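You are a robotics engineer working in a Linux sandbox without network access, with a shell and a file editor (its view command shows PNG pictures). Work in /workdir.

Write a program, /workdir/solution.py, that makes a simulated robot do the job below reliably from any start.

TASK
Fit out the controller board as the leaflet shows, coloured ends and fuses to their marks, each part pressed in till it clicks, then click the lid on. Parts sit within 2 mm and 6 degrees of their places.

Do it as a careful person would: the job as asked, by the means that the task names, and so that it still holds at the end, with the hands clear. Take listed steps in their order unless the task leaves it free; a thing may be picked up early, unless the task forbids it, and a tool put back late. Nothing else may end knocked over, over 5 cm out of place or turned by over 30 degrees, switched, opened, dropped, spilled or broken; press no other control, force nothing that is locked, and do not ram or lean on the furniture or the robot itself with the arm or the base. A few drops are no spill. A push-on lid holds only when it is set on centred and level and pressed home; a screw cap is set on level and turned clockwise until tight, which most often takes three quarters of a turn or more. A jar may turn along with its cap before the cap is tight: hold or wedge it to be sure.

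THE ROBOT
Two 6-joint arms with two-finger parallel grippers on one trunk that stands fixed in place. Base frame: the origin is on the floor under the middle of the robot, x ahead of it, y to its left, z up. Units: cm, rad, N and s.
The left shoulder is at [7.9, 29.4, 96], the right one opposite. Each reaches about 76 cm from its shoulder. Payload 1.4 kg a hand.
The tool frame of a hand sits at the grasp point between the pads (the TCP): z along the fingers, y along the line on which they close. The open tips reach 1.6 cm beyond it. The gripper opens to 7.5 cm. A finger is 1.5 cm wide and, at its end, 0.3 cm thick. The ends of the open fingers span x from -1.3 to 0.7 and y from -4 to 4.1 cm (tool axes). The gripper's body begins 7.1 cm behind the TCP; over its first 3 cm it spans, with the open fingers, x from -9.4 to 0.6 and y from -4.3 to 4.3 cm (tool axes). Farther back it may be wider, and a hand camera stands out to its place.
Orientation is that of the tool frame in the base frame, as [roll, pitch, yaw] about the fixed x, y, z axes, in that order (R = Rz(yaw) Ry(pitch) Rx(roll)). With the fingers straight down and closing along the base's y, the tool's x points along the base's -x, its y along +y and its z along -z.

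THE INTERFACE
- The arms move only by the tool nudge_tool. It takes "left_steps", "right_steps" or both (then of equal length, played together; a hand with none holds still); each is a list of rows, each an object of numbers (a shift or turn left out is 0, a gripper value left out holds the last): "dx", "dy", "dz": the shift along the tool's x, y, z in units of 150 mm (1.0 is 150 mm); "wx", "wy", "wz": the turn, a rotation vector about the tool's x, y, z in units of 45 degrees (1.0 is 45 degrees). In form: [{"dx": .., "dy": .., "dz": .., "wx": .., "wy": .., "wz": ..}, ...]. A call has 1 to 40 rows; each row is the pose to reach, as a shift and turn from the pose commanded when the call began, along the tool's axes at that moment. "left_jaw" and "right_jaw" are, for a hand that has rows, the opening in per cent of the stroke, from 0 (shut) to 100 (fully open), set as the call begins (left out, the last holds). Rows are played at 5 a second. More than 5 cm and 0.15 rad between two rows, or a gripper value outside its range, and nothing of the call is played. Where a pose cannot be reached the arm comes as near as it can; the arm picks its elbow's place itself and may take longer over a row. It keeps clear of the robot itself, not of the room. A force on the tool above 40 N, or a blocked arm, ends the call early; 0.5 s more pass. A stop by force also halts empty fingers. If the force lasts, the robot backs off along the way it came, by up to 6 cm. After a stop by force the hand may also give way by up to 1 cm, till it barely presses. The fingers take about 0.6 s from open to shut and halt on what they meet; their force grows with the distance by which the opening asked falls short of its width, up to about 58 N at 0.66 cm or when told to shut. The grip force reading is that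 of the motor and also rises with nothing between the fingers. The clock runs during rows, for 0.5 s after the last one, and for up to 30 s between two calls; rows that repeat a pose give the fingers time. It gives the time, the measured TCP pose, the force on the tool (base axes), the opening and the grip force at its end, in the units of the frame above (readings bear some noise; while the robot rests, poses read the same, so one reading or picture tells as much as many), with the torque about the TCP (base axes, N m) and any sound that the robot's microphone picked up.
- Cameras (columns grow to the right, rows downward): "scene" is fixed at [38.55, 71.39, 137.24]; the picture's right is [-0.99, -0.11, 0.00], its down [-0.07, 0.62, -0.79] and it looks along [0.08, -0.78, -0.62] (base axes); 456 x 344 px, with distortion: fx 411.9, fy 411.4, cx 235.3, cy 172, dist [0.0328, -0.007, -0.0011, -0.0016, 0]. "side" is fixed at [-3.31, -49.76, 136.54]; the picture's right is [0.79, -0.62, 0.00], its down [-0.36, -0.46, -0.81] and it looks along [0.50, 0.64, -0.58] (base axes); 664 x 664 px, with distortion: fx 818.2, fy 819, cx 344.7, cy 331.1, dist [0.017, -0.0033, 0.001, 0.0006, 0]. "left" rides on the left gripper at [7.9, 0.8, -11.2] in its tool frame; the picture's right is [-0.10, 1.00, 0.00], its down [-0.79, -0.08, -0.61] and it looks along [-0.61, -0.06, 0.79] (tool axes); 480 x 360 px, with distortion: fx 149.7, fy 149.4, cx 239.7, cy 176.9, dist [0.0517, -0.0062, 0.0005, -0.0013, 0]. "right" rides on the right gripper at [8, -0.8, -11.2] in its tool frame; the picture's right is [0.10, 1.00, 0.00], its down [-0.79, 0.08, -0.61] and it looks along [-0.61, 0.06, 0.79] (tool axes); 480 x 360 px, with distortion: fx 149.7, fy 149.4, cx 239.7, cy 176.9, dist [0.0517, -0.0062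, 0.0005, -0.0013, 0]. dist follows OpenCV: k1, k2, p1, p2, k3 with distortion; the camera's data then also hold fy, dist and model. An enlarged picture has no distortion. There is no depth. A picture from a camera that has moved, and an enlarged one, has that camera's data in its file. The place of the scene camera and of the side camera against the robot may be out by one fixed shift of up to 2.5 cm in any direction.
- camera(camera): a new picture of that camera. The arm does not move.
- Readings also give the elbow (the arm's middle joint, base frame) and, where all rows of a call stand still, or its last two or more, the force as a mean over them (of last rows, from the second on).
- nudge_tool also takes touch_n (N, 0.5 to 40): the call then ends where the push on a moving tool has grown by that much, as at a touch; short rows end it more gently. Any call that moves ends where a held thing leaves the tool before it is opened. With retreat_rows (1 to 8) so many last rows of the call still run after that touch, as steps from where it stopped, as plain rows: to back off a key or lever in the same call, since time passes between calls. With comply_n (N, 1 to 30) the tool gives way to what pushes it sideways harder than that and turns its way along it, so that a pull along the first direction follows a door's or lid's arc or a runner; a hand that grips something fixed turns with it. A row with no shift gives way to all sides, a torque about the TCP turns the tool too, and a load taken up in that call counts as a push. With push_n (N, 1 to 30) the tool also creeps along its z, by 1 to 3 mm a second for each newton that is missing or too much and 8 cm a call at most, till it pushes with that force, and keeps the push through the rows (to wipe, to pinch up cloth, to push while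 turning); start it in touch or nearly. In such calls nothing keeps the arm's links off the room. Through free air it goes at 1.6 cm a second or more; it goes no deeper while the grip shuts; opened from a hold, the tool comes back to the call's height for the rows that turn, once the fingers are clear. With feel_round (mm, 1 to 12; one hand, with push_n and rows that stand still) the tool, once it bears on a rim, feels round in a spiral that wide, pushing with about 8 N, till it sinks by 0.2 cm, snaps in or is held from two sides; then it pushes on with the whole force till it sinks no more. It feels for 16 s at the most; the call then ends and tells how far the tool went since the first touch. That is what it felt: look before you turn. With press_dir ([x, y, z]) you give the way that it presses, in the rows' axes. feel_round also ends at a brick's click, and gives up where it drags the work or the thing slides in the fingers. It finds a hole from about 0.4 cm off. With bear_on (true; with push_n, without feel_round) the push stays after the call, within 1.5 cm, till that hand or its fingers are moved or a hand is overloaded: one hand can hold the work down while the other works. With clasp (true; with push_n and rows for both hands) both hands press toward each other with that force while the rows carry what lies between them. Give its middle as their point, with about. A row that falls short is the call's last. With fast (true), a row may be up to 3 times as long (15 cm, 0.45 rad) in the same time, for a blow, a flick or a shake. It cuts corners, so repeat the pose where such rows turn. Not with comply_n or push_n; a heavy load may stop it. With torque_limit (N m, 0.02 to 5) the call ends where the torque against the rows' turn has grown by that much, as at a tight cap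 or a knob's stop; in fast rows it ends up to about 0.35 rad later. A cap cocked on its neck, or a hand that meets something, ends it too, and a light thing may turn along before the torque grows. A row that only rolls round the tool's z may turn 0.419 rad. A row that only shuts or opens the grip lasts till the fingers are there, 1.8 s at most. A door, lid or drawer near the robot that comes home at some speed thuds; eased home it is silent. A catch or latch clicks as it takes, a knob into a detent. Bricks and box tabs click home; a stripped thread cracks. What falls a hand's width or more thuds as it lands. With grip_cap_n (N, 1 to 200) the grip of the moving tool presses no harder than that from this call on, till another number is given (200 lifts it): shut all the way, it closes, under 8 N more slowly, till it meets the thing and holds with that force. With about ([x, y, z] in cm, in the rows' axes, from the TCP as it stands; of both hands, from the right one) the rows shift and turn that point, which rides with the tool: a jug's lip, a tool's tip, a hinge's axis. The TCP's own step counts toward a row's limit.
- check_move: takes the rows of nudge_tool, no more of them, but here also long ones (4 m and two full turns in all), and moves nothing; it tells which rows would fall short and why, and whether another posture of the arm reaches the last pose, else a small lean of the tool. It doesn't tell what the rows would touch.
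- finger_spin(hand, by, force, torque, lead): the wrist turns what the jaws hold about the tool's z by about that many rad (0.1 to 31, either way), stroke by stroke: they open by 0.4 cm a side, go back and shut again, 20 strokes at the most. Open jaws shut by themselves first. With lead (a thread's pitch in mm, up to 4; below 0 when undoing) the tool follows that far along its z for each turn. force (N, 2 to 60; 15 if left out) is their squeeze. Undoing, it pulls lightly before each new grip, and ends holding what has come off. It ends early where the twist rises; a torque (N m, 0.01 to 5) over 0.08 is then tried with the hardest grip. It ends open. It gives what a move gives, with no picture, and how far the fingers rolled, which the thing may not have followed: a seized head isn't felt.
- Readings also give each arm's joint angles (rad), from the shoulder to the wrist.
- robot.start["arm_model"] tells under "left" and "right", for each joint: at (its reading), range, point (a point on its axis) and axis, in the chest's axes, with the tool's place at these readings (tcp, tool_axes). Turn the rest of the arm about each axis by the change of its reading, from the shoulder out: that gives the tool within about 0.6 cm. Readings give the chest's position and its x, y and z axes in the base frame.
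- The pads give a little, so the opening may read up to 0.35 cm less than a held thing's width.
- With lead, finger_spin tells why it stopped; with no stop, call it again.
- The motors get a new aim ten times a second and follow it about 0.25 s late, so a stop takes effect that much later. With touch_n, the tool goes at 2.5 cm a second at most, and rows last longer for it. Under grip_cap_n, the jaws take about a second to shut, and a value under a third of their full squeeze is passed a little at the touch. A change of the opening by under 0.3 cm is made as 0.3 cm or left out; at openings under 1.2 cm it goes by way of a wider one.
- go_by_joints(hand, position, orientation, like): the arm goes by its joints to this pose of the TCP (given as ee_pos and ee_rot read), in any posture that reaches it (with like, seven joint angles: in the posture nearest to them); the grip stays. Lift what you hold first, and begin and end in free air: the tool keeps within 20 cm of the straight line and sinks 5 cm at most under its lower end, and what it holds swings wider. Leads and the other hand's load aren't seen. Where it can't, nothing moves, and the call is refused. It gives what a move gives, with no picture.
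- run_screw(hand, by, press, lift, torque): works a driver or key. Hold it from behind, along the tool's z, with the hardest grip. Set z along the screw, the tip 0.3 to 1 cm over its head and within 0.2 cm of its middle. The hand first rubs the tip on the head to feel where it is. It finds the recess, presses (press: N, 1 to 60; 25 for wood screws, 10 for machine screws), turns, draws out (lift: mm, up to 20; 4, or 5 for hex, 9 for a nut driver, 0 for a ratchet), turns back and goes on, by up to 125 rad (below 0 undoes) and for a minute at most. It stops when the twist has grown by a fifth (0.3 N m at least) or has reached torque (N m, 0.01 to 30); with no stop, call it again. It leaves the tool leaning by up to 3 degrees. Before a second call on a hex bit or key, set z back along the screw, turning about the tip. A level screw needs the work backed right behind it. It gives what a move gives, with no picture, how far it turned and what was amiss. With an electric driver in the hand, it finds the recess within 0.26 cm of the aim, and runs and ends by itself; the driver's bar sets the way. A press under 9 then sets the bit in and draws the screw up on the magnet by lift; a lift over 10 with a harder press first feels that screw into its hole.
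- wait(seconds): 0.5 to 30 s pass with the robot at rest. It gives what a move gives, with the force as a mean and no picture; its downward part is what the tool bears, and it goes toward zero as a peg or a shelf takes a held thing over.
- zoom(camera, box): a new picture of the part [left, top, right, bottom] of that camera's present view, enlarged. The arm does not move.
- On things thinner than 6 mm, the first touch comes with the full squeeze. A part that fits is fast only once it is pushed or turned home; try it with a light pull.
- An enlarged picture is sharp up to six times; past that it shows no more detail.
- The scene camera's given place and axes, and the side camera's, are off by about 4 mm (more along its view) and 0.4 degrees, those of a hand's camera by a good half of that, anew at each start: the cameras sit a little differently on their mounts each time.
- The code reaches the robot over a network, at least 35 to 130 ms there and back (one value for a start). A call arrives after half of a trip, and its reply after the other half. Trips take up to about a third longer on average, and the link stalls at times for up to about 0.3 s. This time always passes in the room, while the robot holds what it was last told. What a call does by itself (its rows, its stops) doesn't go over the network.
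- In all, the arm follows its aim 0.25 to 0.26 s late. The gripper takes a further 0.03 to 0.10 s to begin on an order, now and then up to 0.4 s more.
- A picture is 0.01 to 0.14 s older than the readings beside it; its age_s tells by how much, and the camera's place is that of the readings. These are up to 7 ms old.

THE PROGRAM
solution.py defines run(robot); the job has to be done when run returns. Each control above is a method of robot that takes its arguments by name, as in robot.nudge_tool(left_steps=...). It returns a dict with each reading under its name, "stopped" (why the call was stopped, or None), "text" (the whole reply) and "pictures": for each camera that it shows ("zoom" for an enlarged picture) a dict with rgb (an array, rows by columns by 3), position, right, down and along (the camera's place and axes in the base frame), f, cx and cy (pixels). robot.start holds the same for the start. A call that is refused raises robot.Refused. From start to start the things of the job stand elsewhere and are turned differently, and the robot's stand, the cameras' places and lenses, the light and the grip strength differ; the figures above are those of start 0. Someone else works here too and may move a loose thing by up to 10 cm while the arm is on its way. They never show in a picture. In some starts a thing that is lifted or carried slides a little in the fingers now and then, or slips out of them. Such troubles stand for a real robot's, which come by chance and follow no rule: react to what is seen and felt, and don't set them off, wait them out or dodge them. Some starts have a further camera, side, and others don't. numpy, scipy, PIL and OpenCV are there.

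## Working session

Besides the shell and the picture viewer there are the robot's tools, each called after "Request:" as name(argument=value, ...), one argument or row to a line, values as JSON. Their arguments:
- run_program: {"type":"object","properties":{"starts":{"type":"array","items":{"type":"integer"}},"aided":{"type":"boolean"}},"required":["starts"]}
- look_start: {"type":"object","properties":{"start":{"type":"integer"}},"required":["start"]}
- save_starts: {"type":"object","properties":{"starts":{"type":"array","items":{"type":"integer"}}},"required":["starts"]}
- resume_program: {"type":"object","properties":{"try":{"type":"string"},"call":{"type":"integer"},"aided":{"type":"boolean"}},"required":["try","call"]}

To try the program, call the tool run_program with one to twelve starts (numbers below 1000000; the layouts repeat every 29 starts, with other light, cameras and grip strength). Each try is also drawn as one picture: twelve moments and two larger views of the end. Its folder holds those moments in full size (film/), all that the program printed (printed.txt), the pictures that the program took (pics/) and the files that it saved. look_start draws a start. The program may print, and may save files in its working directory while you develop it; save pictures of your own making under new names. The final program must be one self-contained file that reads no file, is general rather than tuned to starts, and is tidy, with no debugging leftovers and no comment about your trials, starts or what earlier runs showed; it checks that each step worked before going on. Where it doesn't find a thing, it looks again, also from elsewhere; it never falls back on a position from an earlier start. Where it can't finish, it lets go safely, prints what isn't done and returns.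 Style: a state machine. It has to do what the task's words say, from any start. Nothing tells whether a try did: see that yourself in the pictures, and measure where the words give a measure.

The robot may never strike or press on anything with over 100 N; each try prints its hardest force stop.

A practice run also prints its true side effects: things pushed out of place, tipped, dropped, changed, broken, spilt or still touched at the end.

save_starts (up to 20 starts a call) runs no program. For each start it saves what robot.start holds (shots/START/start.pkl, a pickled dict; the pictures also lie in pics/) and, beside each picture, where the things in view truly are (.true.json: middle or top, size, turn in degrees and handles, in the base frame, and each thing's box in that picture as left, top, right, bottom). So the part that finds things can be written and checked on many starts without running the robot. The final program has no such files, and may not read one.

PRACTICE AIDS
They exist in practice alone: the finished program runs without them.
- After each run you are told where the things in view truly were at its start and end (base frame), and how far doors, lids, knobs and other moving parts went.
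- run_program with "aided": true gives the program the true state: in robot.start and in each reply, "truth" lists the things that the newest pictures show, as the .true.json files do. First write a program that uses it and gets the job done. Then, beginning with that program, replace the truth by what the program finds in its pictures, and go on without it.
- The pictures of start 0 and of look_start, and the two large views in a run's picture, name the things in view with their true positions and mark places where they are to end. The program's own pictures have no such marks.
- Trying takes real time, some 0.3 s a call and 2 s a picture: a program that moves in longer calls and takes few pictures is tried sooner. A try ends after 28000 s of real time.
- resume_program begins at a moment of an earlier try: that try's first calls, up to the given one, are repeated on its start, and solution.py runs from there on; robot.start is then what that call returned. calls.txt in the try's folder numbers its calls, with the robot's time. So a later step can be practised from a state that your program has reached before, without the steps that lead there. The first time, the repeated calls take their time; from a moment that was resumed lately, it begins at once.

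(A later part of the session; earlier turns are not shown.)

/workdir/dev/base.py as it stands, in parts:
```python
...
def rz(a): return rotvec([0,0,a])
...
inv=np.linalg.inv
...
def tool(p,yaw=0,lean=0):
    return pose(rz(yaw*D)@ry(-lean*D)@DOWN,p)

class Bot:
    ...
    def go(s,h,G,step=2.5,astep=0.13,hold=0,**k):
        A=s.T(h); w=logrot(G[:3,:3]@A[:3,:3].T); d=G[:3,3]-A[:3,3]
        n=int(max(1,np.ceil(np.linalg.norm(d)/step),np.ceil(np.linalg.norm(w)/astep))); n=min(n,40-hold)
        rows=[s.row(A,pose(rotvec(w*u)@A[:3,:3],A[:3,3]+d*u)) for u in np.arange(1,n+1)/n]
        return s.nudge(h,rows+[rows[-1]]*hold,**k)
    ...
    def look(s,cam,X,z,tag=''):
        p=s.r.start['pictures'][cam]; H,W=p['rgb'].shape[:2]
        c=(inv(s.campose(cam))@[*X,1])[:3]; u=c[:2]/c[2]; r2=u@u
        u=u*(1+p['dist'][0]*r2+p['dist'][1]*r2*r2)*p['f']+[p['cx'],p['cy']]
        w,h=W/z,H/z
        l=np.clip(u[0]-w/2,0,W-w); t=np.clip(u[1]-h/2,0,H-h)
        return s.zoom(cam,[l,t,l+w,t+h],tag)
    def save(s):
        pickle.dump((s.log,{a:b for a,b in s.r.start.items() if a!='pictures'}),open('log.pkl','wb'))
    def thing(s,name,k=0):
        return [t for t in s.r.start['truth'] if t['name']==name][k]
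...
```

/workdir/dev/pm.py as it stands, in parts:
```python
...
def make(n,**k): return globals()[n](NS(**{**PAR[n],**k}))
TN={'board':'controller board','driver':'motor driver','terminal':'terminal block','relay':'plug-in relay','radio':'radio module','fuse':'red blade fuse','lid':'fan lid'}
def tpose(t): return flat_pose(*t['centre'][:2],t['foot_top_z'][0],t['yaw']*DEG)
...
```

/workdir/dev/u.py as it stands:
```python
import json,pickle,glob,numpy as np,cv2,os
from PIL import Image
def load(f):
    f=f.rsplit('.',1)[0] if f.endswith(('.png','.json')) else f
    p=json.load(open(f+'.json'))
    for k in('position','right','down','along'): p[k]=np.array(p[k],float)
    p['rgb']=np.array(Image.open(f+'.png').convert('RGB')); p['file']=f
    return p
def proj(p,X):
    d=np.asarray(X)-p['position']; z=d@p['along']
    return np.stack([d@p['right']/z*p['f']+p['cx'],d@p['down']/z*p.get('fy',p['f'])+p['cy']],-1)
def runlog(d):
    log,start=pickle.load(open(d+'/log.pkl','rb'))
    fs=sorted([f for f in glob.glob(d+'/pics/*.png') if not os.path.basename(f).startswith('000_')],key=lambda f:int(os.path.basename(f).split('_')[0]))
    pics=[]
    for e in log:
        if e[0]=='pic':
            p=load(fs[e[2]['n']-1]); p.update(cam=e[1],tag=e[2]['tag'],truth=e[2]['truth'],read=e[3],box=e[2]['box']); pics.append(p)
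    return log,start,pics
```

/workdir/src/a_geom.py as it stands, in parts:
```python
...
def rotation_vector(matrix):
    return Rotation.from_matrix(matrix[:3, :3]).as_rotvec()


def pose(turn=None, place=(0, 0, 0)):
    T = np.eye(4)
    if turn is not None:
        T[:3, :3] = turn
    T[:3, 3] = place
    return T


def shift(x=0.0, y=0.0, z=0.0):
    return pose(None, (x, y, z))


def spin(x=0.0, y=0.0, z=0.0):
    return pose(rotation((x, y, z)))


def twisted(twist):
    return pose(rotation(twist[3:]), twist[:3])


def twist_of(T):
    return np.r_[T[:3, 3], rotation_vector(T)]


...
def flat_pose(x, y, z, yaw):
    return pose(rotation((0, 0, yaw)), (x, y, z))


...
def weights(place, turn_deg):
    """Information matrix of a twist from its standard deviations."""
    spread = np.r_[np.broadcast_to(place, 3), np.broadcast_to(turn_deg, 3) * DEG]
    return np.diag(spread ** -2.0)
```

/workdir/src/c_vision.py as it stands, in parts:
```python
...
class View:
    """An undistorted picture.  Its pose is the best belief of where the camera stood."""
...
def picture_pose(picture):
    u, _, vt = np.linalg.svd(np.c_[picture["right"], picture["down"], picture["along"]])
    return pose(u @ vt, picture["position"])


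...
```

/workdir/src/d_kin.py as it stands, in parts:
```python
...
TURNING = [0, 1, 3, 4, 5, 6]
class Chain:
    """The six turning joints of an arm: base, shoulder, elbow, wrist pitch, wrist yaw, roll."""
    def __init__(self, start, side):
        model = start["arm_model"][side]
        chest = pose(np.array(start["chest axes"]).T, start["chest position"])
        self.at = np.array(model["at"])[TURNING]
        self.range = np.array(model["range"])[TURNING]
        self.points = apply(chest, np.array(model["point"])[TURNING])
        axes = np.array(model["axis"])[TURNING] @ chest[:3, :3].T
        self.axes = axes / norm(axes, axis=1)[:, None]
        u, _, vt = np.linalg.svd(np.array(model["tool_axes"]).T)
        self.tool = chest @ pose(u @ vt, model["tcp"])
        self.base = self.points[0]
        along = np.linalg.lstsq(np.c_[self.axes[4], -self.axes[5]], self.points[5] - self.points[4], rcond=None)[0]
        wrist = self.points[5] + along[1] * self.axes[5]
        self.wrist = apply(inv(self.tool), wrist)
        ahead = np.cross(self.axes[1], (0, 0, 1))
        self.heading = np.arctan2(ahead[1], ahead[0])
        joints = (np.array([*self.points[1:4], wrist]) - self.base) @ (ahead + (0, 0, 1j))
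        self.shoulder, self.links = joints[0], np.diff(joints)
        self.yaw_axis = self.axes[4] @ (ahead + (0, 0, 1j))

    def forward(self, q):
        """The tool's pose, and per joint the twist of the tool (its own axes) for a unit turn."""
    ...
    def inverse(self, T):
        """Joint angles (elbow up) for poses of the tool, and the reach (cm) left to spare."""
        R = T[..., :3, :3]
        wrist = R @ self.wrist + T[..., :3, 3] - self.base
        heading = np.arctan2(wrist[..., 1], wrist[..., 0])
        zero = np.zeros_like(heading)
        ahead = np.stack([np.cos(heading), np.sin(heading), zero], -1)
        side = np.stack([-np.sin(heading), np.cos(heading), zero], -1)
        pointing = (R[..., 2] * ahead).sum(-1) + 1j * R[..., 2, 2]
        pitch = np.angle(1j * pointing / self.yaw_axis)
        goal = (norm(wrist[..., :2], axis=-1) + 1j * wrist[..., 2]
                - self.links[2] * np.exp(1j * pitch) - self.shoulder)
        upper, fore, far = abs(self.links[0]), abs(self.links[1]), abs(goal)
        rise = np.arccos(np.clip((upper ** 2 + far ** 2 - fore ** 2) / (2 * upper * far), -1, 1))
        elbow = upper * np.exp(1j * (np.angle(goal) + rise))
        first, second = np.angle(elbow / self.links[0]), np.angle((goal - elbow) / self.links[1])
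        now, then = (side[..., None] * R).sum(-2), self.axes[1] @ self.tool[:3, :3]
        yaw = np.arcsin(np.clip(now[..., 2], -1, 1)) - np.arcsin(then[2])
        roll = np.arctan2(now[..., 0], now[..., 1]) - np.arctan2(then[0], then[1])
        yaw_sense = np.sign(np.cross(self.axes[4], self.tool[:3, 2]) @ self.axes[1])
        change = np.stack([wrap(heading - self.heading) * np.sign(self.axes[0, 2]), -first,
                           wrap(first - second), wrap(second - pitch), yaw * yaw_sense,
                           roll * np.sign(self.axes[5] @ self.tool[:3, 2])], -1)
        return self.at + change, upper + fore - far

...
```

```bash
cd /workdir; cat > v/t4.py <<'E'
import sys,time; sys.path.insert(0,'dev')
from ba import *
np.set_printoptions(precision=2,suppress=True,linewidth=200)
S=make('board'); U=np.array([1,1,1,DEG,DEG,DEG])
d='006_start26'
log,start,pics=runlog('runs/'+d); B=tpose([t for t in start['truth'] if t['name']==TN['board']][0])
rd=lambda r:pose(Rotation.from_euler('xyz',r['left_ee_rot']).as_matrix(),r['left_ee_pos'])
M=inv(rd(start))@picture_pose(load('runs/'+d+'/pics/000_left')); prev=None
for n,p in enumerate(pics[:24]):
    v=View(p); f=fit(v,S,inv(v.pose@inv(M)@spin(0,-.1,0)@M)@B,weights(3,8),reach=4,bands=(10,7,5,3,1.5,1))
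    C=B@inv(f.T); Tr=rd(p['read']); Tc=v.pose@inv(M); Tt=C@inv(M)
    if prev is not None: print(n,round(f.share,2),'pic-read',twist_of(inv(Tr)@Tc)/U,'dpic',twist_of(inv(prev[0])@Tc)/U,'dtrue',twist_of(inv(prev[1])@Tt)/U)
    prev=Tc,Tt
E
python3 v/t4.py; cut -c1-150 runs/006_start26/printed.txt | head -8
```

```text
1 0.89 pic-read [-0.22 -0.03  0.02  0.08 -0.35  0.63] dpic [-0.09  0.01 -0.01 -0.   -0.09  0.2 ] dtrue [-0.06  0.02  0.01  0.02 -0.06  0.21]
2 0.91 pic-read [-0.2  -0.06  0.06  0.08 -0.35  0.91] dpic [ 0.02 -0.03  0.04 -0.   -0.    0.28] dtrue [-0.04 -0.04  0.02  0.01  0.    0.27]
3 0.89 pic-read [-0.   -0.08  0.01  0.05 -0.03  0.01] dpic [-0.02 -0.    0.   -0.01 -0.02  0.17] dtrue [-0.03 -0.01  0.01  0.03 -0.05  0.19]
4 0.9 pic-read [ 0.01 -0.09  0.01  0.05 -0.04  0.02] dpic [-0.01 -0.01 -0.   -0.   -0.01  0.01] dtrue [-0.01 -0.01  0.   -0.02 -0.03  0.02]
5 0.9 pic-read [-0.   -0.08 -0.    0.06 -0.06  0.01] dpic [-0.01  0.01 -0.01  0.01 -0.02 -0.01] dtrue [-0.01 -0.    0.    0.04 -0.03  0.  ]
6 0.9 pic-read [-0.01 -0.08 -0.    0.05  0.04 -0.04] dpic [-0.02 -0.    0.   -0.   -0.01  0.01] dtrue [-0.01 -0.    0.   -0.01  0.03  0.01]
7 0.85 pic-read [-0.    0.05  0.02 -0.14  0.05 -0.89] dpic [  0.75  -3.95   1.96  -8.74   4.56 -68.43] dtrue [  1.18  -3.5    1.91  -8.8    4.65 -68.25]
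8 0.84 pic-read [-0.    0.02  0.04 -0.15  0.07 -1.09] dpic [-0.   -0.03  0.02 -0.01  0.01 -0.2 ] dtrue [ 0.01 -0.   -0.   -0.07  0.04 -0.35]
9 0.84 pic-read [ 0.    0.03  0.03 -0.17  0.07 -1.16] dpic [ 0.    0.   -0.01 -0.02  0.01 -0.07] dtrue [ 0.    0.   -0.   -0.01  0.02 -0.08]
10 0.84 pic-read [-0.05  0.04  0.03  0.04 -0.08 -0.01] dpic [ 0.01 -0.01 -0.   -0.01  0.   -0.05] dtrue [ 0.01 -0.01  0.   -0.   -0.01 -0.04]
11 0.83 pic-read [-0.06  0.04  0.03  0.05 -0.05 -0.05] dpic [-0.04  0.03  0.04 -0.06  0.02 -0.1 ] dtrue [ 0.01  0.01  0.02 -0.02  0.01 -0.  ]
12 0.84 pic-read [-0.06  0.04  0.02  0.04 -0.05 -0.05] dpic [ 0.    0.    0.   -0.01  0.    0.  ] dtrue [ 0.    0.    0.01 -0.02  0.01  0.01]
13 0.83 pic-read [-0.06  0.04  0.03  0.04 -0.05 -0.05] dpic [ 0.    0.    0.01 -0.01  0.   -0.  ] dtrue [ 0.    0.    0.    0.01  0.01 -0.  ]
14 0.84 pic-read [-0.07  0.07  0.01  0.03 -0.02  0.02] dpic [-0.19 -0.07  0.01  0.03 -0.03 -0.15] dtrue [-0.08 -0.13  0.02  0.05 -0.03 -0.01]
15 0.83 pic-read [-0.07  0.06  0.01  0.07 -0.07  0.02] dpic [ 0.    0.    0.   -0.01  0.01 -0.  ] dtrue [-0.   -0.    0.   -0.03  0.01 -0.  ]
16 0.82 pic-read [-0.07  0.06  0.01  0.08 -0.08  0.02] dpic [-0.01 -0.01 -0.    0.   -0.01 -0.  ] dtrue [-0.01 -0.01  0.   -0.   -0.01 -0.01]
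17 0.83 pic-read [-0.04  0.03  0.03  0.03 -0.04 -0.07] dpic [-0.09  0.17  0.06 -0.17  0.1  -0.26] dtrue [-0.1   0.18  0.07 -0.16  0.05 -0.23]
18 0.83 pic-read [-0.04  0.03  0.03  0.03 -0.03 -0.07] dpic [ 0.  0.  0. -0.  0. -0.] dtrue [ 0.    0.01  0.01 -0.01  0.   -0.  ]
19 0.84 pic-read [-0.03  0.02  0.03  0.02 -0.03 -0.07] dpic [ 0.    0.    0.01 -0.01  0.   -0.  ] dtrue [-0.    0.01  0.01 -0.02  0.01 -0.01]
20 0.85 pic-read [-0.06  0.03  0.    0.05 -0.02 -0.05] dpic [ 0.09  0.19  0.15 -0.31  0.18  0.02] dtrue [ 0.12  0.19  0.15 -0.31  0.17  0.03]
21 0.84 pic-read [-0.05  0.05  0.    0.04 -0.02 -0.03] dpic [ 0.02 -0.01  0.02 -0.01  0.    0.02] dtrue [ 0.    0.01  0.02  0.    0.02 -0.  ]
22 0.84 pic-read [-0.05  0.03 -0.01  0.09 -0.02 -0.03] dpic [ 0.    0.    0.   -0.01  0.01  0.  ] dtrue [ 0.    0.01  0.01 -0.02  0.   -0.  ]
23 0.85 pic-read [-0.05  0.04 -0.01  0.08 -0.01 -0.03] dpic [ 0.    0.    0.01 -0.01  0.    0.  ] dtrue [ 0.    0.    0.01 -0.02  0.   -0.01]
go t 6.1 [41.56, 10.82, 83.31] [-179.91   10.37  140.78] F [-3.9, 2.8, 1.6]  w 7.5 0.0 q [0.499, 0.613, 0.0, 1.599, 0.752, 1.536, -0.182] {}
  wait t 7.6 [41.75, 10.69, 83.31] [179.91  10.71 139.69] F [-4.7, 3.4, 0.0] [-5.41, 3.12, 0.32] w 7.5 0.0 q [0.503, 0.616, 0.0, 1.595, 0.747, 1.536, 
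  wait t 8.8 [41.76, 10.68, 83.31] [179.91  10.71 139.69] F [-4.7, 3.2, 0.6] [-4.69, 2.77, 0.27] w 7.5 0.0 q [0.503, 0.616, 0.0, 1.595, 0.747, 1.536, 
  wait t 10.0 [41.76, 10.67, 83.31] [179.91  10.71 139.69] F [-3.6, 3.5, 1.4] [-4.32, 2.66, 0.84] w 7.5 0.1 q [0.503, 0.616, 0.0, 1.595, 0.747, 1.536,
  wait t 11.3 [41.77, 10.67, 83.31] [179.91  10.83 139.63] F [-3.4, 2.5, 0.9] [-3.82, 2.4, 0.61] w 7.5 0.0 q [0.503, 0.616, 0.0, 1.595, 0.747, 1.536, 
go t 14.1 [38.9, 7.78, 81.26] [-179.11    5.1  -152.18] F [-3.7, 3.6, 0.2]  w 7.5 0.1 q [0.529, 0.651, 0.0, 1.63, 0.801, 1.639, 1.011] {}
  wait t 15.5 [38.86, 7.73, 81.25] [-179.22    4.93 -150.97] F [-3.9, 3.3, 0.1] [-4.22, 2.94, 0.7] w 7.5 0.0 q [0.529, 0.651, 0.0, 1.63, 0.805, 1.639,
  wait t 16.8 [38.88, 7.78, 81.22] [-179.28    4.93 -150.92] F [-2.9, 1.7, 0.4] [-3.5, 2.45, 0.96] w 7.5 0.0 q [0.527, 0.653, 0.0, 1.628, 0.805, 1.639
```

```bash
cd /workdir; cat > v/t2.py <<'E'
import sys,time; sys.path.insert(0,'dev')
from ba import *
np.set_printoptions(precision=2,suppress=True,linewidth=200)
out=pickle.load(open('dev/fits_board.pkl','rb')); F={o[0]:o for o in out}
S=make('board'); U=np.array([1,1,1,DEG,DEG,DEG]); data={}; rng=np.random.default_rng(0)
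for d in ['004_start12','005_start26','005_start3','005_start6']:
    log,start,pics=runlog('runs/'+d); B=tpose([t for t in start['truth'] if t['name']==TN['board']][0])
    rd=lambda r:pose(Rotation.from_euler('xyz',r['left_ee_rot']).as_matrix(),r['left_ee_pos'])
    M=inv(rd(start))@picture_pose(load('runs/'+d+'/pics/000_left')); data[d]=(start,M,B,[])
    for n,p in enumerate(pics):
        if p['cam']!='left' or p['file'] not in F: continue
        v=View(p); f=fit(v,S,F[p['file']][1],weights(3,8),bands=(5,3,1.5,1)); k=0
        while f.share<.68 and k<30:
            k+=1; g=fit(v,S,inv(v.pose)@B@twisted(rng.normal(size=6)*U*[2,2,2,4,4,2]),weights(5,8),reach=5,bands=(12,10,7,5,3,1.2))
            if g.share>f.share: f=g
        C=B@inv(f.T); Tr=rd(p['read']); Tc=v.pose@inv(M); Tt=C@inv(M)
        data[d][3].append((p['read'],v.pose,f.T,f.information,p['age_s']))
        if k or (d=='005_start26' and n<26): print(d,n,k,round(f.share,2),Tc[:3,3],'true-pic',Tt[:3,3]-Tc[:3,3],rotation_vector(Tt@inv(Tc))/DEG,np.array(p['read']['left_joint angles'])[[0,1,3,4,5,6]])
pickle.dump(data,open('dev/armdata.pkl','wb'))
E
python3 v/t2.py
```

```text
005_start26 0 0 0.91 [38.   12.53 85.55] true-pic [-0.34 -1.65  0.53] [-3.61 -6.21  0.14] [ 0.47  0.38  1.85  0.76  1.28 -1.11]
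005_start26 1 13 0.91 [46.75 12.73 86.47] true-pic [ 1.98 -2.75  1.76] [ -6.05 -11.37  -0.43] [ 0.44  1.11  0.6   1.52  1.59 -0.36]
005_start26 2 0 0.93 [43.89 10.55 88.48] true-pic [-1.39 -0.43 -1.28] [-2.64 -4.24 -0.33] [0.49 0.46 1.65 0.68 1.69 0.26]
005_start26 3 0 0.78 [48.41  5.11 81.8 ] true-pic [-0.03 -0.86  0.16] [-2.94 -6.65 -0.61] [0.47 0.99 1.   1.1  1.64 1.33]
005_start26 4 0 0.93 [35.51  8.93 85.69] true-pic [ 0.05 -1.8   0.5 ] [-4.37 -5.83  0.  ] [0.61 0.36 1.89 0.63 1.59 0.13]
005_start26 5 0 0.85 [43.84  6.24 87.15] true-pic [-0.79 -2.07 -0.1 ] [-4.67 -5.41  0.14] [ 0.65  0.8   1.14  1.18  1.58 -1.12]
005_start26 6 0 0.92 [46.18 12.69 86.57] true-pic [ 0.01 -0.26 -0.28] [-2.22 -7.14 -0.36] [0.28 0.8  1.18 1.22 1.49 1.28]
005_start26 7 0 0.73 [43.34  2.76 86.15] true-pic [-0.11 -1.12 -0.46] [-3.54 -6.43 -0.18] [0.52 0.99 0.86 1.33 1.49 0.99]
005_start26 8 0 0.92 [41.78 13.54 84.11] true-pic [ 0.11 -1.08  0.85] [-3.44 -5.96 -0.26] [0.48 0.39 1.94 0.44 1.84 0.58]
005_start26 9 0 0.91 [39.65 11.27 85.87] true-pic [ 0.2  -1.11  0.6 ] [-3.77 -5.93 -0.32] [0.56 0.43 1.77 0.79 1.93 1.27]
005_start26 10 0 0.92 [38.77  3.28 82.38] true-pic [-0.27 -2.06 -0.29] [-5.07 -5.28  0.1 ] [ 0.7   0.85  1.24  1.03  1.58 -0.21]
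005_start26 11 0 0.91 [41.53 11.45 86.37] true-pic [-0.19 -1.45 -0.9 ] [-4.62 -7.13 -0.09] [ 0.5   0.9   1.02  1.35  1.58 -0.14]
005_start26 12 0 0.79 [48.28 14.22 81.39] true-pic [-0.52 -1.7  -0.17] [-3.43 -6.18 -0.18] [ 0.42  0.89  1.19  1.06  1.5  -1.21]
005_start26 13 0 0.92 [37.88  9.76 83.56] true-pic [ 0.16 -1.64  0.3 ] [-4.21 -6.11 -0.5 ] [0.56 0.5  1.77 0.67 1.59 0.14]
005_start26 14 0 0.91 [42.91  8.71 83.69] true-pic [-0.06 -1.56  1.1 ] [-3.82 -5.88 -0.7 ] [0.55 0.48 1.84 0.4  1.73 0.34]
005_start26 15 0 0.9 [37.   11.06 86.44] true-pic [-0.85 -2.11 -0.51] [-5.67 -5.42  0.28] [ 0.71  0.56  1.6   1.03  1.71 -0.96]
005_start26 16 0 0.92 [36.37 11.27 85.47] true-pic [-0.31 -1.86  0.62] [-3.92 -6.04 -0.52] [ 0.53  0.32  1.96  0.62  1.36 -0.68]
005_start26 17 0 0.75 [43.68  4.98 85.55] true-pic [-0.03 -0.91 -0.14] [-2.92 -6.7  -0.57] [0.45 0.82 1.2  1.12 1.45 1.25]
005_start26 18 0 0.92 [42.01  4.17 86.77] true-pic [-0.66 -1.92  0.41] [-3.89 -6.01  0.09] [ 0.56  0.66  1.38  0.96  1.19 -1.15]
005_start26 19 0 0.92 [36.26  5.01 84.27] true-pic [-0.4  -2.1  -0.63] [-5.29 -5.18 -0.18] [ 0.72  0.8   1.28  1.14  1.57 -0.24]
005_start26 20 0 0.88 [45.03  4.47 83.03] true-pic [-0.13 -1.31 -0.25] [-3.82 -6.2  -0.53] [0.53 1.02 0.89 1.22 1.59 0.68]
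005_start26 21 0 0.88 [46.7  13.72 85.1 ] true-pic [ 0.18 -0.98  0.53] [-3.06 -5.93 -0.45] [0.44 0.64 1.48 0.86 1.94 1.11]
005_start26 22 0 0.94 [36.5   8.32 85.83] true-pic [-0.16 -1.92 -0.03] [-5.08 -5.86  0.06] [ 0.64  0.52  1.65  0.85  1.58 -0.16]
005_start26 23 5 0.95 [49.56  9.23 80.73] true-pic [ 2.   -1.96  1.98] [ -4.96 -10.81  -0.29] [0.42 1.12 0.79 1.16 1.58 0.33]
005_start26 24 0 0.88 [43.7   7.09 81.37] true-pic [-0.84 -1.97 -0.66] [-4.47 -5.34  0.12] [ 0.65  0.99  1.04  1.2   1.65 -0.93]
005_start26 25 0 0.86 [41.6   7.66 83.29] true-pic [ 0.1  -1.23  0.55] [-3.91 -5.77 -0.22] [0.62 0.58 1.66 0.72 1.95 1.13]
005_start3 4 3 0.92 [53.22  5.5  88.79] true-pic [ 0.1  -0.19  0.08] [ 1.77 -2.08 -0.97] [0.55 1.14 0.45 1.39 2.05 1.32]
005_start6 8 1 0.8 [41.05 12.95 82.24] true-pic [-0.78 -1.18  0.95] [-2.81 -5.59  1.47] [0.55 0.47 1.89 0.57 2.04 1.17]
```

```bash
cd /workdir; python3 - <<'E'
import sys; sys.path.insert(0,'dev')
from u import *
log,start,pics=runlog('runs/005_start26')
for i in (0,1,2,3,22,23,24): r=pics[i]['read']; print(i,r['time'],r['left_ee_pos'],r['left_ee_rot'],r['left_wrist_force'],r['left_torque'],r['left_elbow'],pics[i]['f'],pics[i]['cx'],pics[i]['cy'],np.round(pics[i]['box']),pics[i]['rgb'].shape)
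P=[(pics[i]['read']['left_ee_pos'],pics[i]['read']['left_ee_rot']) for i in (0,1,2,22,23)]
open('dev/e4.py','w').write(f'''
def run(robot):
    b=Bot(robot); t0=time.time()
    B=b.thing('controller board'); c=np.array(B['centre']); R=rz(B['yaw']*D)
    b.go('right',tool([25,-40,97])); b.go('left',tool([30,20,92]))
    for step in (2.5,.6):
        for p,r in {P}:
            b.go('left',pose(Rot.from_euler('xyz',r).as_matrix(),p),step=step); b.look('left',c,1.6,'board')
            for s in ((.5,4) if step>1 else (2,)):
                b.last=robot.wait(seconds=s); b.look('left',c,1.6,'board')
    b.save(); print(time.time()-t0)
''')
E
cat dev/base.py dev/e4.py > solution.py
```

```text
0 7.2 [38.12, 12.65, 85.54] [3.137, 0.326, 1.541] [-3.8, 2.4, 1.4] [0.1, 0.07, 0.05] [16.59, 24.6, 120.5] 248.3 204.5 277.3 [113.   1. 413. 226.] (358, 480, 3)
1 9.8 [47.13, 12.68, 86.67] [-3.131, -0.09, 2.342] [-5.7, 2.8, -2.0] [-0.09, -0.03, -0.08] [29.2, 19.01, 107.68] 247.9 290.5 267.7 [ 55.   7. 355. 232.] (358, 480, 3)
2 11.8 [43.67, 10.68, 88.37] [3.122, 0.379, 2.92] [1.5, -0.6, 0.6] [-0.01, 0.11, -0.06] [18.11, 23.5, 119.7] 248.3 252.0 278.9 [ 81.   0. 381. 225.] (358, 480, 3)
3 14.6 [48.47, 5.03, 81.78] [-3.105, 0.075, -2.269] [-7.3, 3.6, 0.7] [0.01, -0.08, -0.03] [27.51, 19.2, 110.51] 248.2 123.8 249.3 [167.  19. 467. 244.] (358, 480, 3)
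22 70.2 [36.61, 8.38, 85.79] [3.107, 0.122, 2.341] [-0.3, -0.5, -3.1] [-0.01, -0.11, 0.06] [18.1, 21.01, 118.88] 246.9 189.8 255.2 [123.  15. 423. 240.] (358, 480, 3)
23 72.2 [49.68, 9.24, 80.73] [-3.133, 0.07, 3.056] [-8.0, 3.1, 1.0] [-0.01, -0.06, -0.01] [29.5, 19.5, 107.52] 248.3 235.7 278.9 [ 92.   0. 392. 225.] (358, 480, 3)
24 75.7 [43.79, 7.11, 81.38] [-3.11, -0.117, 1.55] [7.6, -4.8, -2.4] [-0.03, 0.06, 0.0] [25.2, 15.31, 110.4] 247.8 269.7 270.9 [ 69.   5. 369. 230.] (358, 480, 3)
```

Request:
run_program(
  starts=[26],
  aided=true,
)

```text
start 26: the program ran to its end; ended at 80 s after 52 calls; force stops 0; side effects: none; picture: runs/007_start26/film.png
truly, at the start (base frame, cm): controller board middle [41.6, 11.0, 75.0], turned -161.0 degrees; motor driver middle [51.5, -5.7, 75.6], turned -93.0 degrees; motor driver middle [51.3, -10.7, 75.6], turned -93.0 degrees; motor driver middle [51.0, -15.7, 75.6], turned -93.0 degrees; motor driver middle [46.7, -5.5, 75.6], turned -93.0 degrees; motor driver middle [46.5, -10.5, 75.6], turned -93.0 degrees; red blade fuse middle [32.5, -4.8, 75.4], turned -93.0 degrees; blue blade fuse middle [32.3, -9.8, 75.4], turned -93.0 degrees; terminal block middle [41.4, -5.2, 75.4], turned -93.0 degrees; terminal block middle [41.2, -10.2, 75.4], turned -93.0 degrees; plug-in relay middle [45.5, -15.4, 75.8], turned -93.0 degrees; radio module middle [35.4, -14.9, 75.3], turned -93.0 degrees; fan lid middle [40.9, -26.2, 77.5], turned -3.0 degrees; antistatic tray middle [41.4, -17.9, 74.6], turned -93.0 degrees; purple t-shirt middle [35.8, 35.9, 77.9], its own corners (two of the hem, then the upper outer ends) [[39.0, 40.0, 74.5], [36.5, 35.1, 74.5], [24.6, 34.8, 74.5], [31.9, 38.4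, 74.5]], the middle of its top edge [33.4, 36.7, 81.3], 16% lying open; laundry basket middle [35.8, 37.0, 77.5], turned -90.0 degrees
truly, at the end (base frame, cm): controller board middle [41.6, 11.0, 75.0], turned -161.0 degrees; motor driver middle [51.5, -5.7, 75.6], turned -93.0 degrees; motor driver middle [51.3, -10.7, 75.6], turned -93.0 degrees; motor driver middle [51.0, -15.7, 75.6], turned -93.0 degrees; motor driver middle [46.7, -5.5, 75.6], turned -93.0 degrees; motor driver middle [46.5, -10.5, 75.6], turned -93.0 degrees; red blade fuse middle [32.5, -4.8, 75.4], turned -93.0 degrees; blue blade fuse middle [32.3, -9.8, 75.4], turned -93.0 degrees; terminal block middle [41.4, -5.2, 75.4], turned -93.0 degrees; terminal block middle [41.2, -10.2, 75.4], turned -93.0 degrees; plug-in relay middle [45.5, -15.4, 75.8], turned -93.0 degrees; radio module middle [35.4, -14.9, 75.3], turned -93.0 degrees; fan lid middle [40.9, -26.2, 77.5], turned -3.0 degrees; folded teal t-shirt middle [39.1, -48.5, 77.1], turned -89.0 degrees; leaflet middle [68.3, -10.3, 87.3], turned -92.0 degrees; antistatic tray middle [41.4, -17.9, 74.6], turned -93.0 degrees
STOPPED stopped in row 6 (left hand): the arm was blocked; the commanded pose is now the measured one
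51.959916830062866
```

```bash
cd /workdir; cat > v/t4.py <<'E'
import sys,time; sys.path.insert(0,'dev')
from ba import *
np.set_printoptions(precision=2,suppress=True,linewidth=200)
S=make('board'); U=np.array([1,1,1,DEG,DEG,DEG]); rng=np.random.default_rng(0)
d=sys.argv[1]
log,start,pics=runlog('runs/'+d); B=tpose([t for t in start['truth'] if t['name']==TN['board']][0])
rd=lambda r:pose(Rotation.from_euler('xyz',r['left_ee_rot']).as_matrix(),r['left_ee_pos'])
M=inv(rd(start))@picture_pose(load('runs/'+d+'/pics/000_left')); prev=None
for n,p in enumerate(pics):
    v=View(p); f=fit(v,S,inv(v.pose@inv(M)@spin(0,-.1,0)@M)@B,weights(3,8),reach=4,bands=(10,7,5,3,1.5,1)); k=0
    while f.share<.68 and k<40:
        k+=1; g=fit(v,S,inv(v.pose)@B@twisted(rng.normal(size=6)*U*[2,2,2,4,4,2]),weights(5,8),reach=5,bands=(12,10,7,5,3,1.2))
        if g.share>f.share: f=g
    C=B@inv(f.T); Tr=rd(p['read']); Tc=v.pose@inv(M); Tt=C@inv(M)
    print(n,p['read']['time'],round(f.share,2),Tc[:3,3],'true-pic',Tt[:3,3]-Tc[:3,3],rotation_vector(Tt@inv(Tc))/DEG,np.array(p['read']['left_joint angles'])[[0,1,3,4,5,6]])
E
python3 v/t4.py 007_start26
```

```text
0 7.0 0.91 [37.9  12.49 85.85] true-pic [-0.39 -1.74  0.53] [-3.63 -6.32 -0.03] [ 0.47  0.38  1.85  0.76  1.28 -1.09]
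1 8.3 0.91 [37.95 12.37 85.89] true-pic [-0.38 -1.71  0.53] [-3.65 -6.37 -0.04] [ 0.47  0.38  1.85  0.76  1.28 -1.11]
2 13.1 0.91 [37.99 12.35 85.91] true-pic [-0.39 -1.71  0.53] [-3.64 -6.36 -0.06] [ 0.47  0.38  1.85  0.76  1.28 -1.11]
3 15.2 0.4 [47.52 12.07 86.39] true-pic [ 5.18 -3.32  0.61] [-3.91  4.26 -1.47] [ 0.45  1.11  0.6   1.47  1.58 -0.39]
4 16.6 0.88 [47.16 12.27 86.6 ] true-pic [ 0.77 -2.13  0.77] [ -5.57 -10.25  -0.31] [ 0.45  1.12  0.58  1.52  1.59 -0.37]
5 21.4 0.9 [47.09 12.3  86.48] true-pic [-1.05 -1.18 -1.01] [-3.73 -6.35 -0.37] [ 0.45  1.12  0.59  1.52  1.59 -0.37]
6 23.8 0.92 [43.48 10.78 88.33] true-pic [-4.    1.05 -3.4 ] [ 0.27  0.8  -0.14] [0.49 0.45 1.66 0.67 1.69 0.25]
7 25.0 0.91 [43.34 10.85 88.33] true-pic [-0.34 -1.01  0.26] [-3.51 -5.56 -0.17] [0.49 0.45 1.66 0.68 1.69 0.25]
8 29.8 0.92 [43.51 10.76 88.51] true-pic [ 0.15 -1.33  0.83] [-3.96 -6.47 -0.17] [0.49 0.45 1.65 0.68 1.69 0.25]
9 31.7 0.93 [36.52  8.43 85.76] true-pic [-0.17 -1.98  0.06] [-5.13 -5.91 -0.16] [ 0.64  0.52  1.65  0.85  1.59 -0.15]
10 33.0 0.93 [36.5   8.47 85.73] true-pic [-0.19 -1.97  0.04] [-5.08 -5.88 -0.2 ] [ 0.64  0.52  1.65  0.85  1.59 -0.16]
11 37.7 0.93 [36.47  8.48 85.72] true-pic [-0.19 -1.97  0.02] [-5.05 -5.89 -0.21] [ 0.64  0.52  1.65  0.85  1.59 -0.16]
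12 39.7 0.96 [49.88  9.25 80.61] true-pic [ 2.08 -2.11  2.19] [ -4.88 -11.1   -0.29] [0.42 1.12 0.78 1.15 1.59 0.3 ]
13 40.9 0.86 [49.71  9.26 80.63] true-pic [-0.11 -0.98 -0.25] [-3.19 -6.3  -0.26] [0.42 1.13 0.76 1.18 1.59 0.31]
14 45.7 0.85 [49.69  9.26 80.61] true-pic [-0.12 -0.98 -0.25] [-3.19 -6.31 -0.25] [0.42 1.13 0.77 1.18 1.59 0.31]
15 50.8 0.91 [37.96 12.33 85.5 ] true-pic [-0.31 -1.71  0.5 ] [-3.64 -6.25  0.09] [ 0.47  0.39  1.86  0.74  1.28 -1.07]
16 53.5 0.91 [37.97 12.3  85.52] true-pic [-0.34 -1.7   0.49] [-3.64 -6.28 -0.  ] [ 0.47  0.38  1.86  0.74  1.28 -1.08]
17 57.7 0.91 [46.69 12.31 86.56] true-pic [ 1.62 -2.62  1.67] [ -6.34 -11.87  -0.38] [ 0.45  1.11  0.61  1.51  1.58 -0.38]
18 60.5 0.9 [46.72 12.35 86.56] true-pic [-1.   -1.29 -1.01] [-3.79 -6.38 -0.42] [ 0.45  1.11  0.61  1.52  1.58 -0.38]
19 62.8 0.93 [43.6  10.76 88.07] true-pic [-4.01  1.07 -3.41] [ 0.35  0.94 -0.27] [0.49 0.46 1.66 0.68 1.69 0.25]
20 65.5 0.93 [43.79 10.68 88.23] true-pic [ 0.13 -1.3   0.84] [-3.95 -6.39 -0.31] [0.5  0.46 1.66 0.66 1.7  0.26]
21 69.2 0.93 [36.81  8.35 86.2 ] true-pic [-0.12 -1.86  0.09] [-5.27 -5.96 -0.07] [ 0.64  0.51  1.64  0.85  1.6  -0.14]
22 71.9 0.94 [36.77  8.38 86.18] true-pic [-0.12 -1.88  0.07] [-5.23 -5.94 -0.11] [ 0.64  0.52  1.64  0.86  1.6  -0.14]
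23 77.5 0.87 [49.73  9.03 80.73] true-pic [-0.07 -1.2  -0.15] [-3.28 -6.28 -0.48] [0.43 1.12 0.78 1.16 1.59 0.31]
24 80.3 0.87 [49.74  9.09 80.69] true-pic [-0.11 -1.17 -0.18] [-3.26 -6.25 -0.44] [0.42 1.12 0.79 1.16 1.59 0.31]
```

```bash
cd /workdir; sed -i 's|self.yaw_axis = self.axes\[4\] @ (ahead + (0, 0, 1j))|self.pointing = self.tool[:3, 2] @ (ahead + (0, 0, 1j))|; s|pitch = np.angle(1j \* pointing / self.yaw_axis)|pitch = np.angle(pointing / self.pointing)|' src/d_kin.py; cat > v/t3.py <<'E'
import sys,time; sys.path.insert(0,'dev')
from ba import *
exec(open('src/d_kin.py').read())
from scipy.optimize import least_squares
np.set_printoptions(precision=2,suppress=True,linewidth=200)
U=np.array([1,1,1,DEG,DEG,DEG])
data=pickle.load(open('dev/armdata.pkl','rb'))
rd=lambda r,h='left':pose(Rotation.from_euler('xyz',r[h+'_ee_rot']).as_matrix(),r[h+'_ee_pos'])
for d,(start,M,B,rows) in data.items():
    log,_,_=runlog('runs/'+d)
    for h in('right','left'):
        ch=Chain(start,h); R=[e[3] for e in log if e[0]=='move' and e[1]==h]
        Q=np.array([r[h+'_joint angles'] for r in R])[:,TURNING]; TT=np.array([rd(r,h) for r in R])
        if h=='right': print(h,'ik',np.abs(ch.inverse(TT)[0]-Q).max(0)/DEG)
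    Tc=np.array([r[1]@inv(M) for r in rows]); Q=ch.inverse(Tc)[0]; FK=[ch.forward(q) for q in Q]
    sg=np.sign(np.diff(Q,axis=0,prepend=Q[:1]))
    idx=[i for i in range(min(len(Q),27)) if not(d=='005_start26' and i in(1,2,23))]
    for mode in (0,1,2,3):
        def res(x,raw=False):
            o=[]
            for i in idx:
                T0,J=FK[i]; g=T0[:3,:3].T@[0,0,-1]; tau=J.T@np.r_[g,np.cross([-4.4,0,-14],g)]/40
                dq=x[:6]*DEG+(tau*x[15:21]*DEG if mode&1 else 0)+(sg[i]*x[21:27]*DEG if mode&2 else 0)
                T=shift(*x[27:30])@Tc[i]@inv(T0)@ch.forward(Q[i]+dq)[0]
                Bt=B@flat_pose(x[12],x[13],0,x[14]*DEG)
                o.append(twist_of(inv(T)@Bt@inv(rows[i][2])@inv(M@twisted(x[6:12]*U)))/U)
            o=np.array(o)
            if raw: return o
            return np.r_[(o/[.05,.05,.05,.1,.1,.1]).ravel(),x[:6]/3,x[6:9]/.25,x[9:12]/.25,x[12:14]/.04,x[14]/.3,x[15:21]/5,x[21:27]/.5,x[27:]/3]
        x=least_squares(res,np.zeros(30),loss='soft_l1',f_scale=2).x
        print(d,mode,'rms',res(x,True).std(0),'off',x[:6],'sh',x[27:],'cam',x[6:12],'grav',x[15:21] if mode&1 else '','bl',x[21:27] if mode&2 else '')
E
python3 v/t3.py
```

```text
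right ik [0.12 0.14 0.3  0.17 0.12 0.11]
004_start12 0 rms [0.07 0.07 0.06 0.16 0.39 0.23] off [ 0.15 -1.24  1.22 -0.99  0.65  0.07] sh [-0.16  0.   -0.44] cam [-0.24 -0.11 -0.42 -0.19 -0.24 -0.11] grav  bl 
004_start12 1 rms [0.06 0.06 0.04 0.17 0.2  0.22] off [ 0.53 -2.96  2.32 -0.08  0.69  0.46] sh [-0.06  0.22 -0.53] cam [-0.22 -0.37 -0.1  -0.25 -0.24 -0.12] grav [ 0.    1.23 -2.64  8.13  1.45  0.04] bl 
004_start12 2 rms [0.06 0.06 0.06 0.17 0.3  0.13] off [ 0.25 -1.14  1.06 -0.9   0.71  0.27] sh [-0.17  0.08 -0.29] cam [-0.24 -0.2  -0.3  -0.28 -0.28 -0.14] grav  bl [-0.03 -0.02  0.04 -0.14 -0.03 -0.21]
004_start12 3 rms [0.05 0.06 0.03 0.18 0.19 0.12] off [ 0.52 -2.11  1.86 -0.19  0.69  0.52] sh [-0.12  0.22 -0.39] cam [-0.2  -0.38 -0.09 -0.3  -0.24 -0.13] grav [-0.    0.66 -2.09  6.84 -0.16  0.05] bl [-0.04  0.01  0.01 -0.09 -0.05 -0.2 ]
right ik [0.1  1.11 2.22 1.11 0.11 0.16]
005_start26 0 rms [0.09 0.11 0.06 0.15 0.35 0.28] off [-0.09  0.11 -0.83 -6.34 -0.27 -0.3 ] sh [-3.09  0.26 -0.07] cam [-0.02  0.07  0.54 -0.26 -0.03 -0.04] grav  bl 
005_start26 1 rms [0.08 0.11 0.06 0.15 0.26 0.27] off [-0.1  -2.28 -0.13 -5.01 -0.24 -0.29] sh [-2.97  0.18 -0.69] cam [-0.03 -0.11  0.73 -0.36 -0.07 -0.06] grav [ 0.    1.37 -1.86  7.   10.27  0.  ] bl 
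005_start26 2 rms [0.08 0.08 0.06 0.15 0.32 0.16] off [-0.04  0.34 -1.2  -6.2  -0.29 -0.24] sh [-3.17  0.36 -0.05] cam [-0.02  0.09  0.58 -0.27  0.   -0.01] grav  bl [-0.11 -0.02  0.05 -0.03 -0.03 -0.17]
005_start26 3 rms [0.07 0.08 0.06 0.15 0.26 0.16] off [-0.05 -1.57 -0.41 -5.24 -0.25 -0.23] sh [-3.06  0.29 -0.54] cam [-0.02 -0.04  0.72 -0.33 -0.04 -0.04] grav [ 0.    1.07 -1.71  5.91  8.96  0.  ] bl [-0.1  -0.01  0.07  0.04 -0.01 -0.17]
right ik [0.07 0.31 0.79 0.37 0.14 0.14]
005_start3 0 rms [0.09 0.07 0.07 0.21 0.35 0.21] off [ 0.22 -1.12  1.09 -1.27  2.45 -1.01] sh [-0.36 -0.43 -0.51] cam [-0.08 -0.08 -0.03 -0.09 -0.13 -0.1 ] grav  bl 
005_start3 1 rms [0.08 0.07 0.06 0.2  0.32 0.2 ] off [ 0.25 -3.51  3.76 -0.41  2.47 -0.96] sh [-0.15 -0.52 -1.11] cam [-0.09 -0.18  0.08 -0.2  -0.15 -0.09] grav [-0.    1.25 -4.13  5.43  8.2  -0.01] bl 
005_start3 2 rms [0.08 0.05 0.06 0.19 0.32 0.11] off [ 0.21 -0.87  0.85 -1.29  2.41 -1.09] sh [-0.44 -0.42 -0.5 ] cam [-0.07 -0.02 -0.07 -0.15 -0.11 -0.08] grav  bl [-0.09 -0.04 -0.02 -0.08 -0.07 -0.17]
005_start3 3 rms [0.07 0.06 0.05 0.17 0.28 0.1 ] off [ 0.24 -3.41  2.86 -0.51  2.41 -1.05] sh [-0.25 -0.5  -1.  ] cam [-0.07 -0.16  0.07 -0.25 -0.1  -0.06] grav [ 0.    1.45 -3.11  5.21  6.71  0.01] bl [-0.07 -0.07 -0.02 -0.09 -0.07 -0.16]
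right ik [0.11 0.42 0.79 0.37 0.12 0.11]
005_start6 0 rms [0.17 0.47 0.3  0.92 0.38 0.92] off [ 0.77 -0.28 -0.77 -4.32  1.39  2.49] sh [-2.41  0.52 -0.32] cam [ 0.15 -0.02 -0.59 -0.   -0.06 -0.02] grav  bl 
005_start6 1 rms [0.16 0.47 0.3  0.91 0.29 0.91] off [ 0.73 -0.11  1.31 -4.    1.39  2.5 ] sh [-2.52  0.54 -0.13] cam [ 0.15 -0.24 -0.4  -0.26 -0.07 -0.05] grav [ 0.    0.11 -4.24  5.17 14.24  0.02] bl 
005_start6 2 rms [0.14 0.45 0.29 0.78 0.29 0.64] off [ 0.57 -0.08 -1.12 -4.09  1.36  2.54] sh [-2.53  0.39 -0.47] cam [ 0.18  0.13 -0.61 -0.24 -0.11 -0.03] grav  bl [-0.14 -0.    0.1  -0.24 -0.24 -0.74]
005_start6 3 rms [0.14 0.45 0.29 0.78 0.21 0.64] off [ 0.55  0.75 -1.83 -4.13  1.36  2.52] sh [-2.65  0.41 -0.07] cam [ 0.18 -0.09 -0.4  -0.44 -0.1  -0.05] grav [ 0.   -0.43  0.61  3.14 13.06  0.07] bl [-0.15  0.02  0.13 -0.24 -0.23 -0.72]
```

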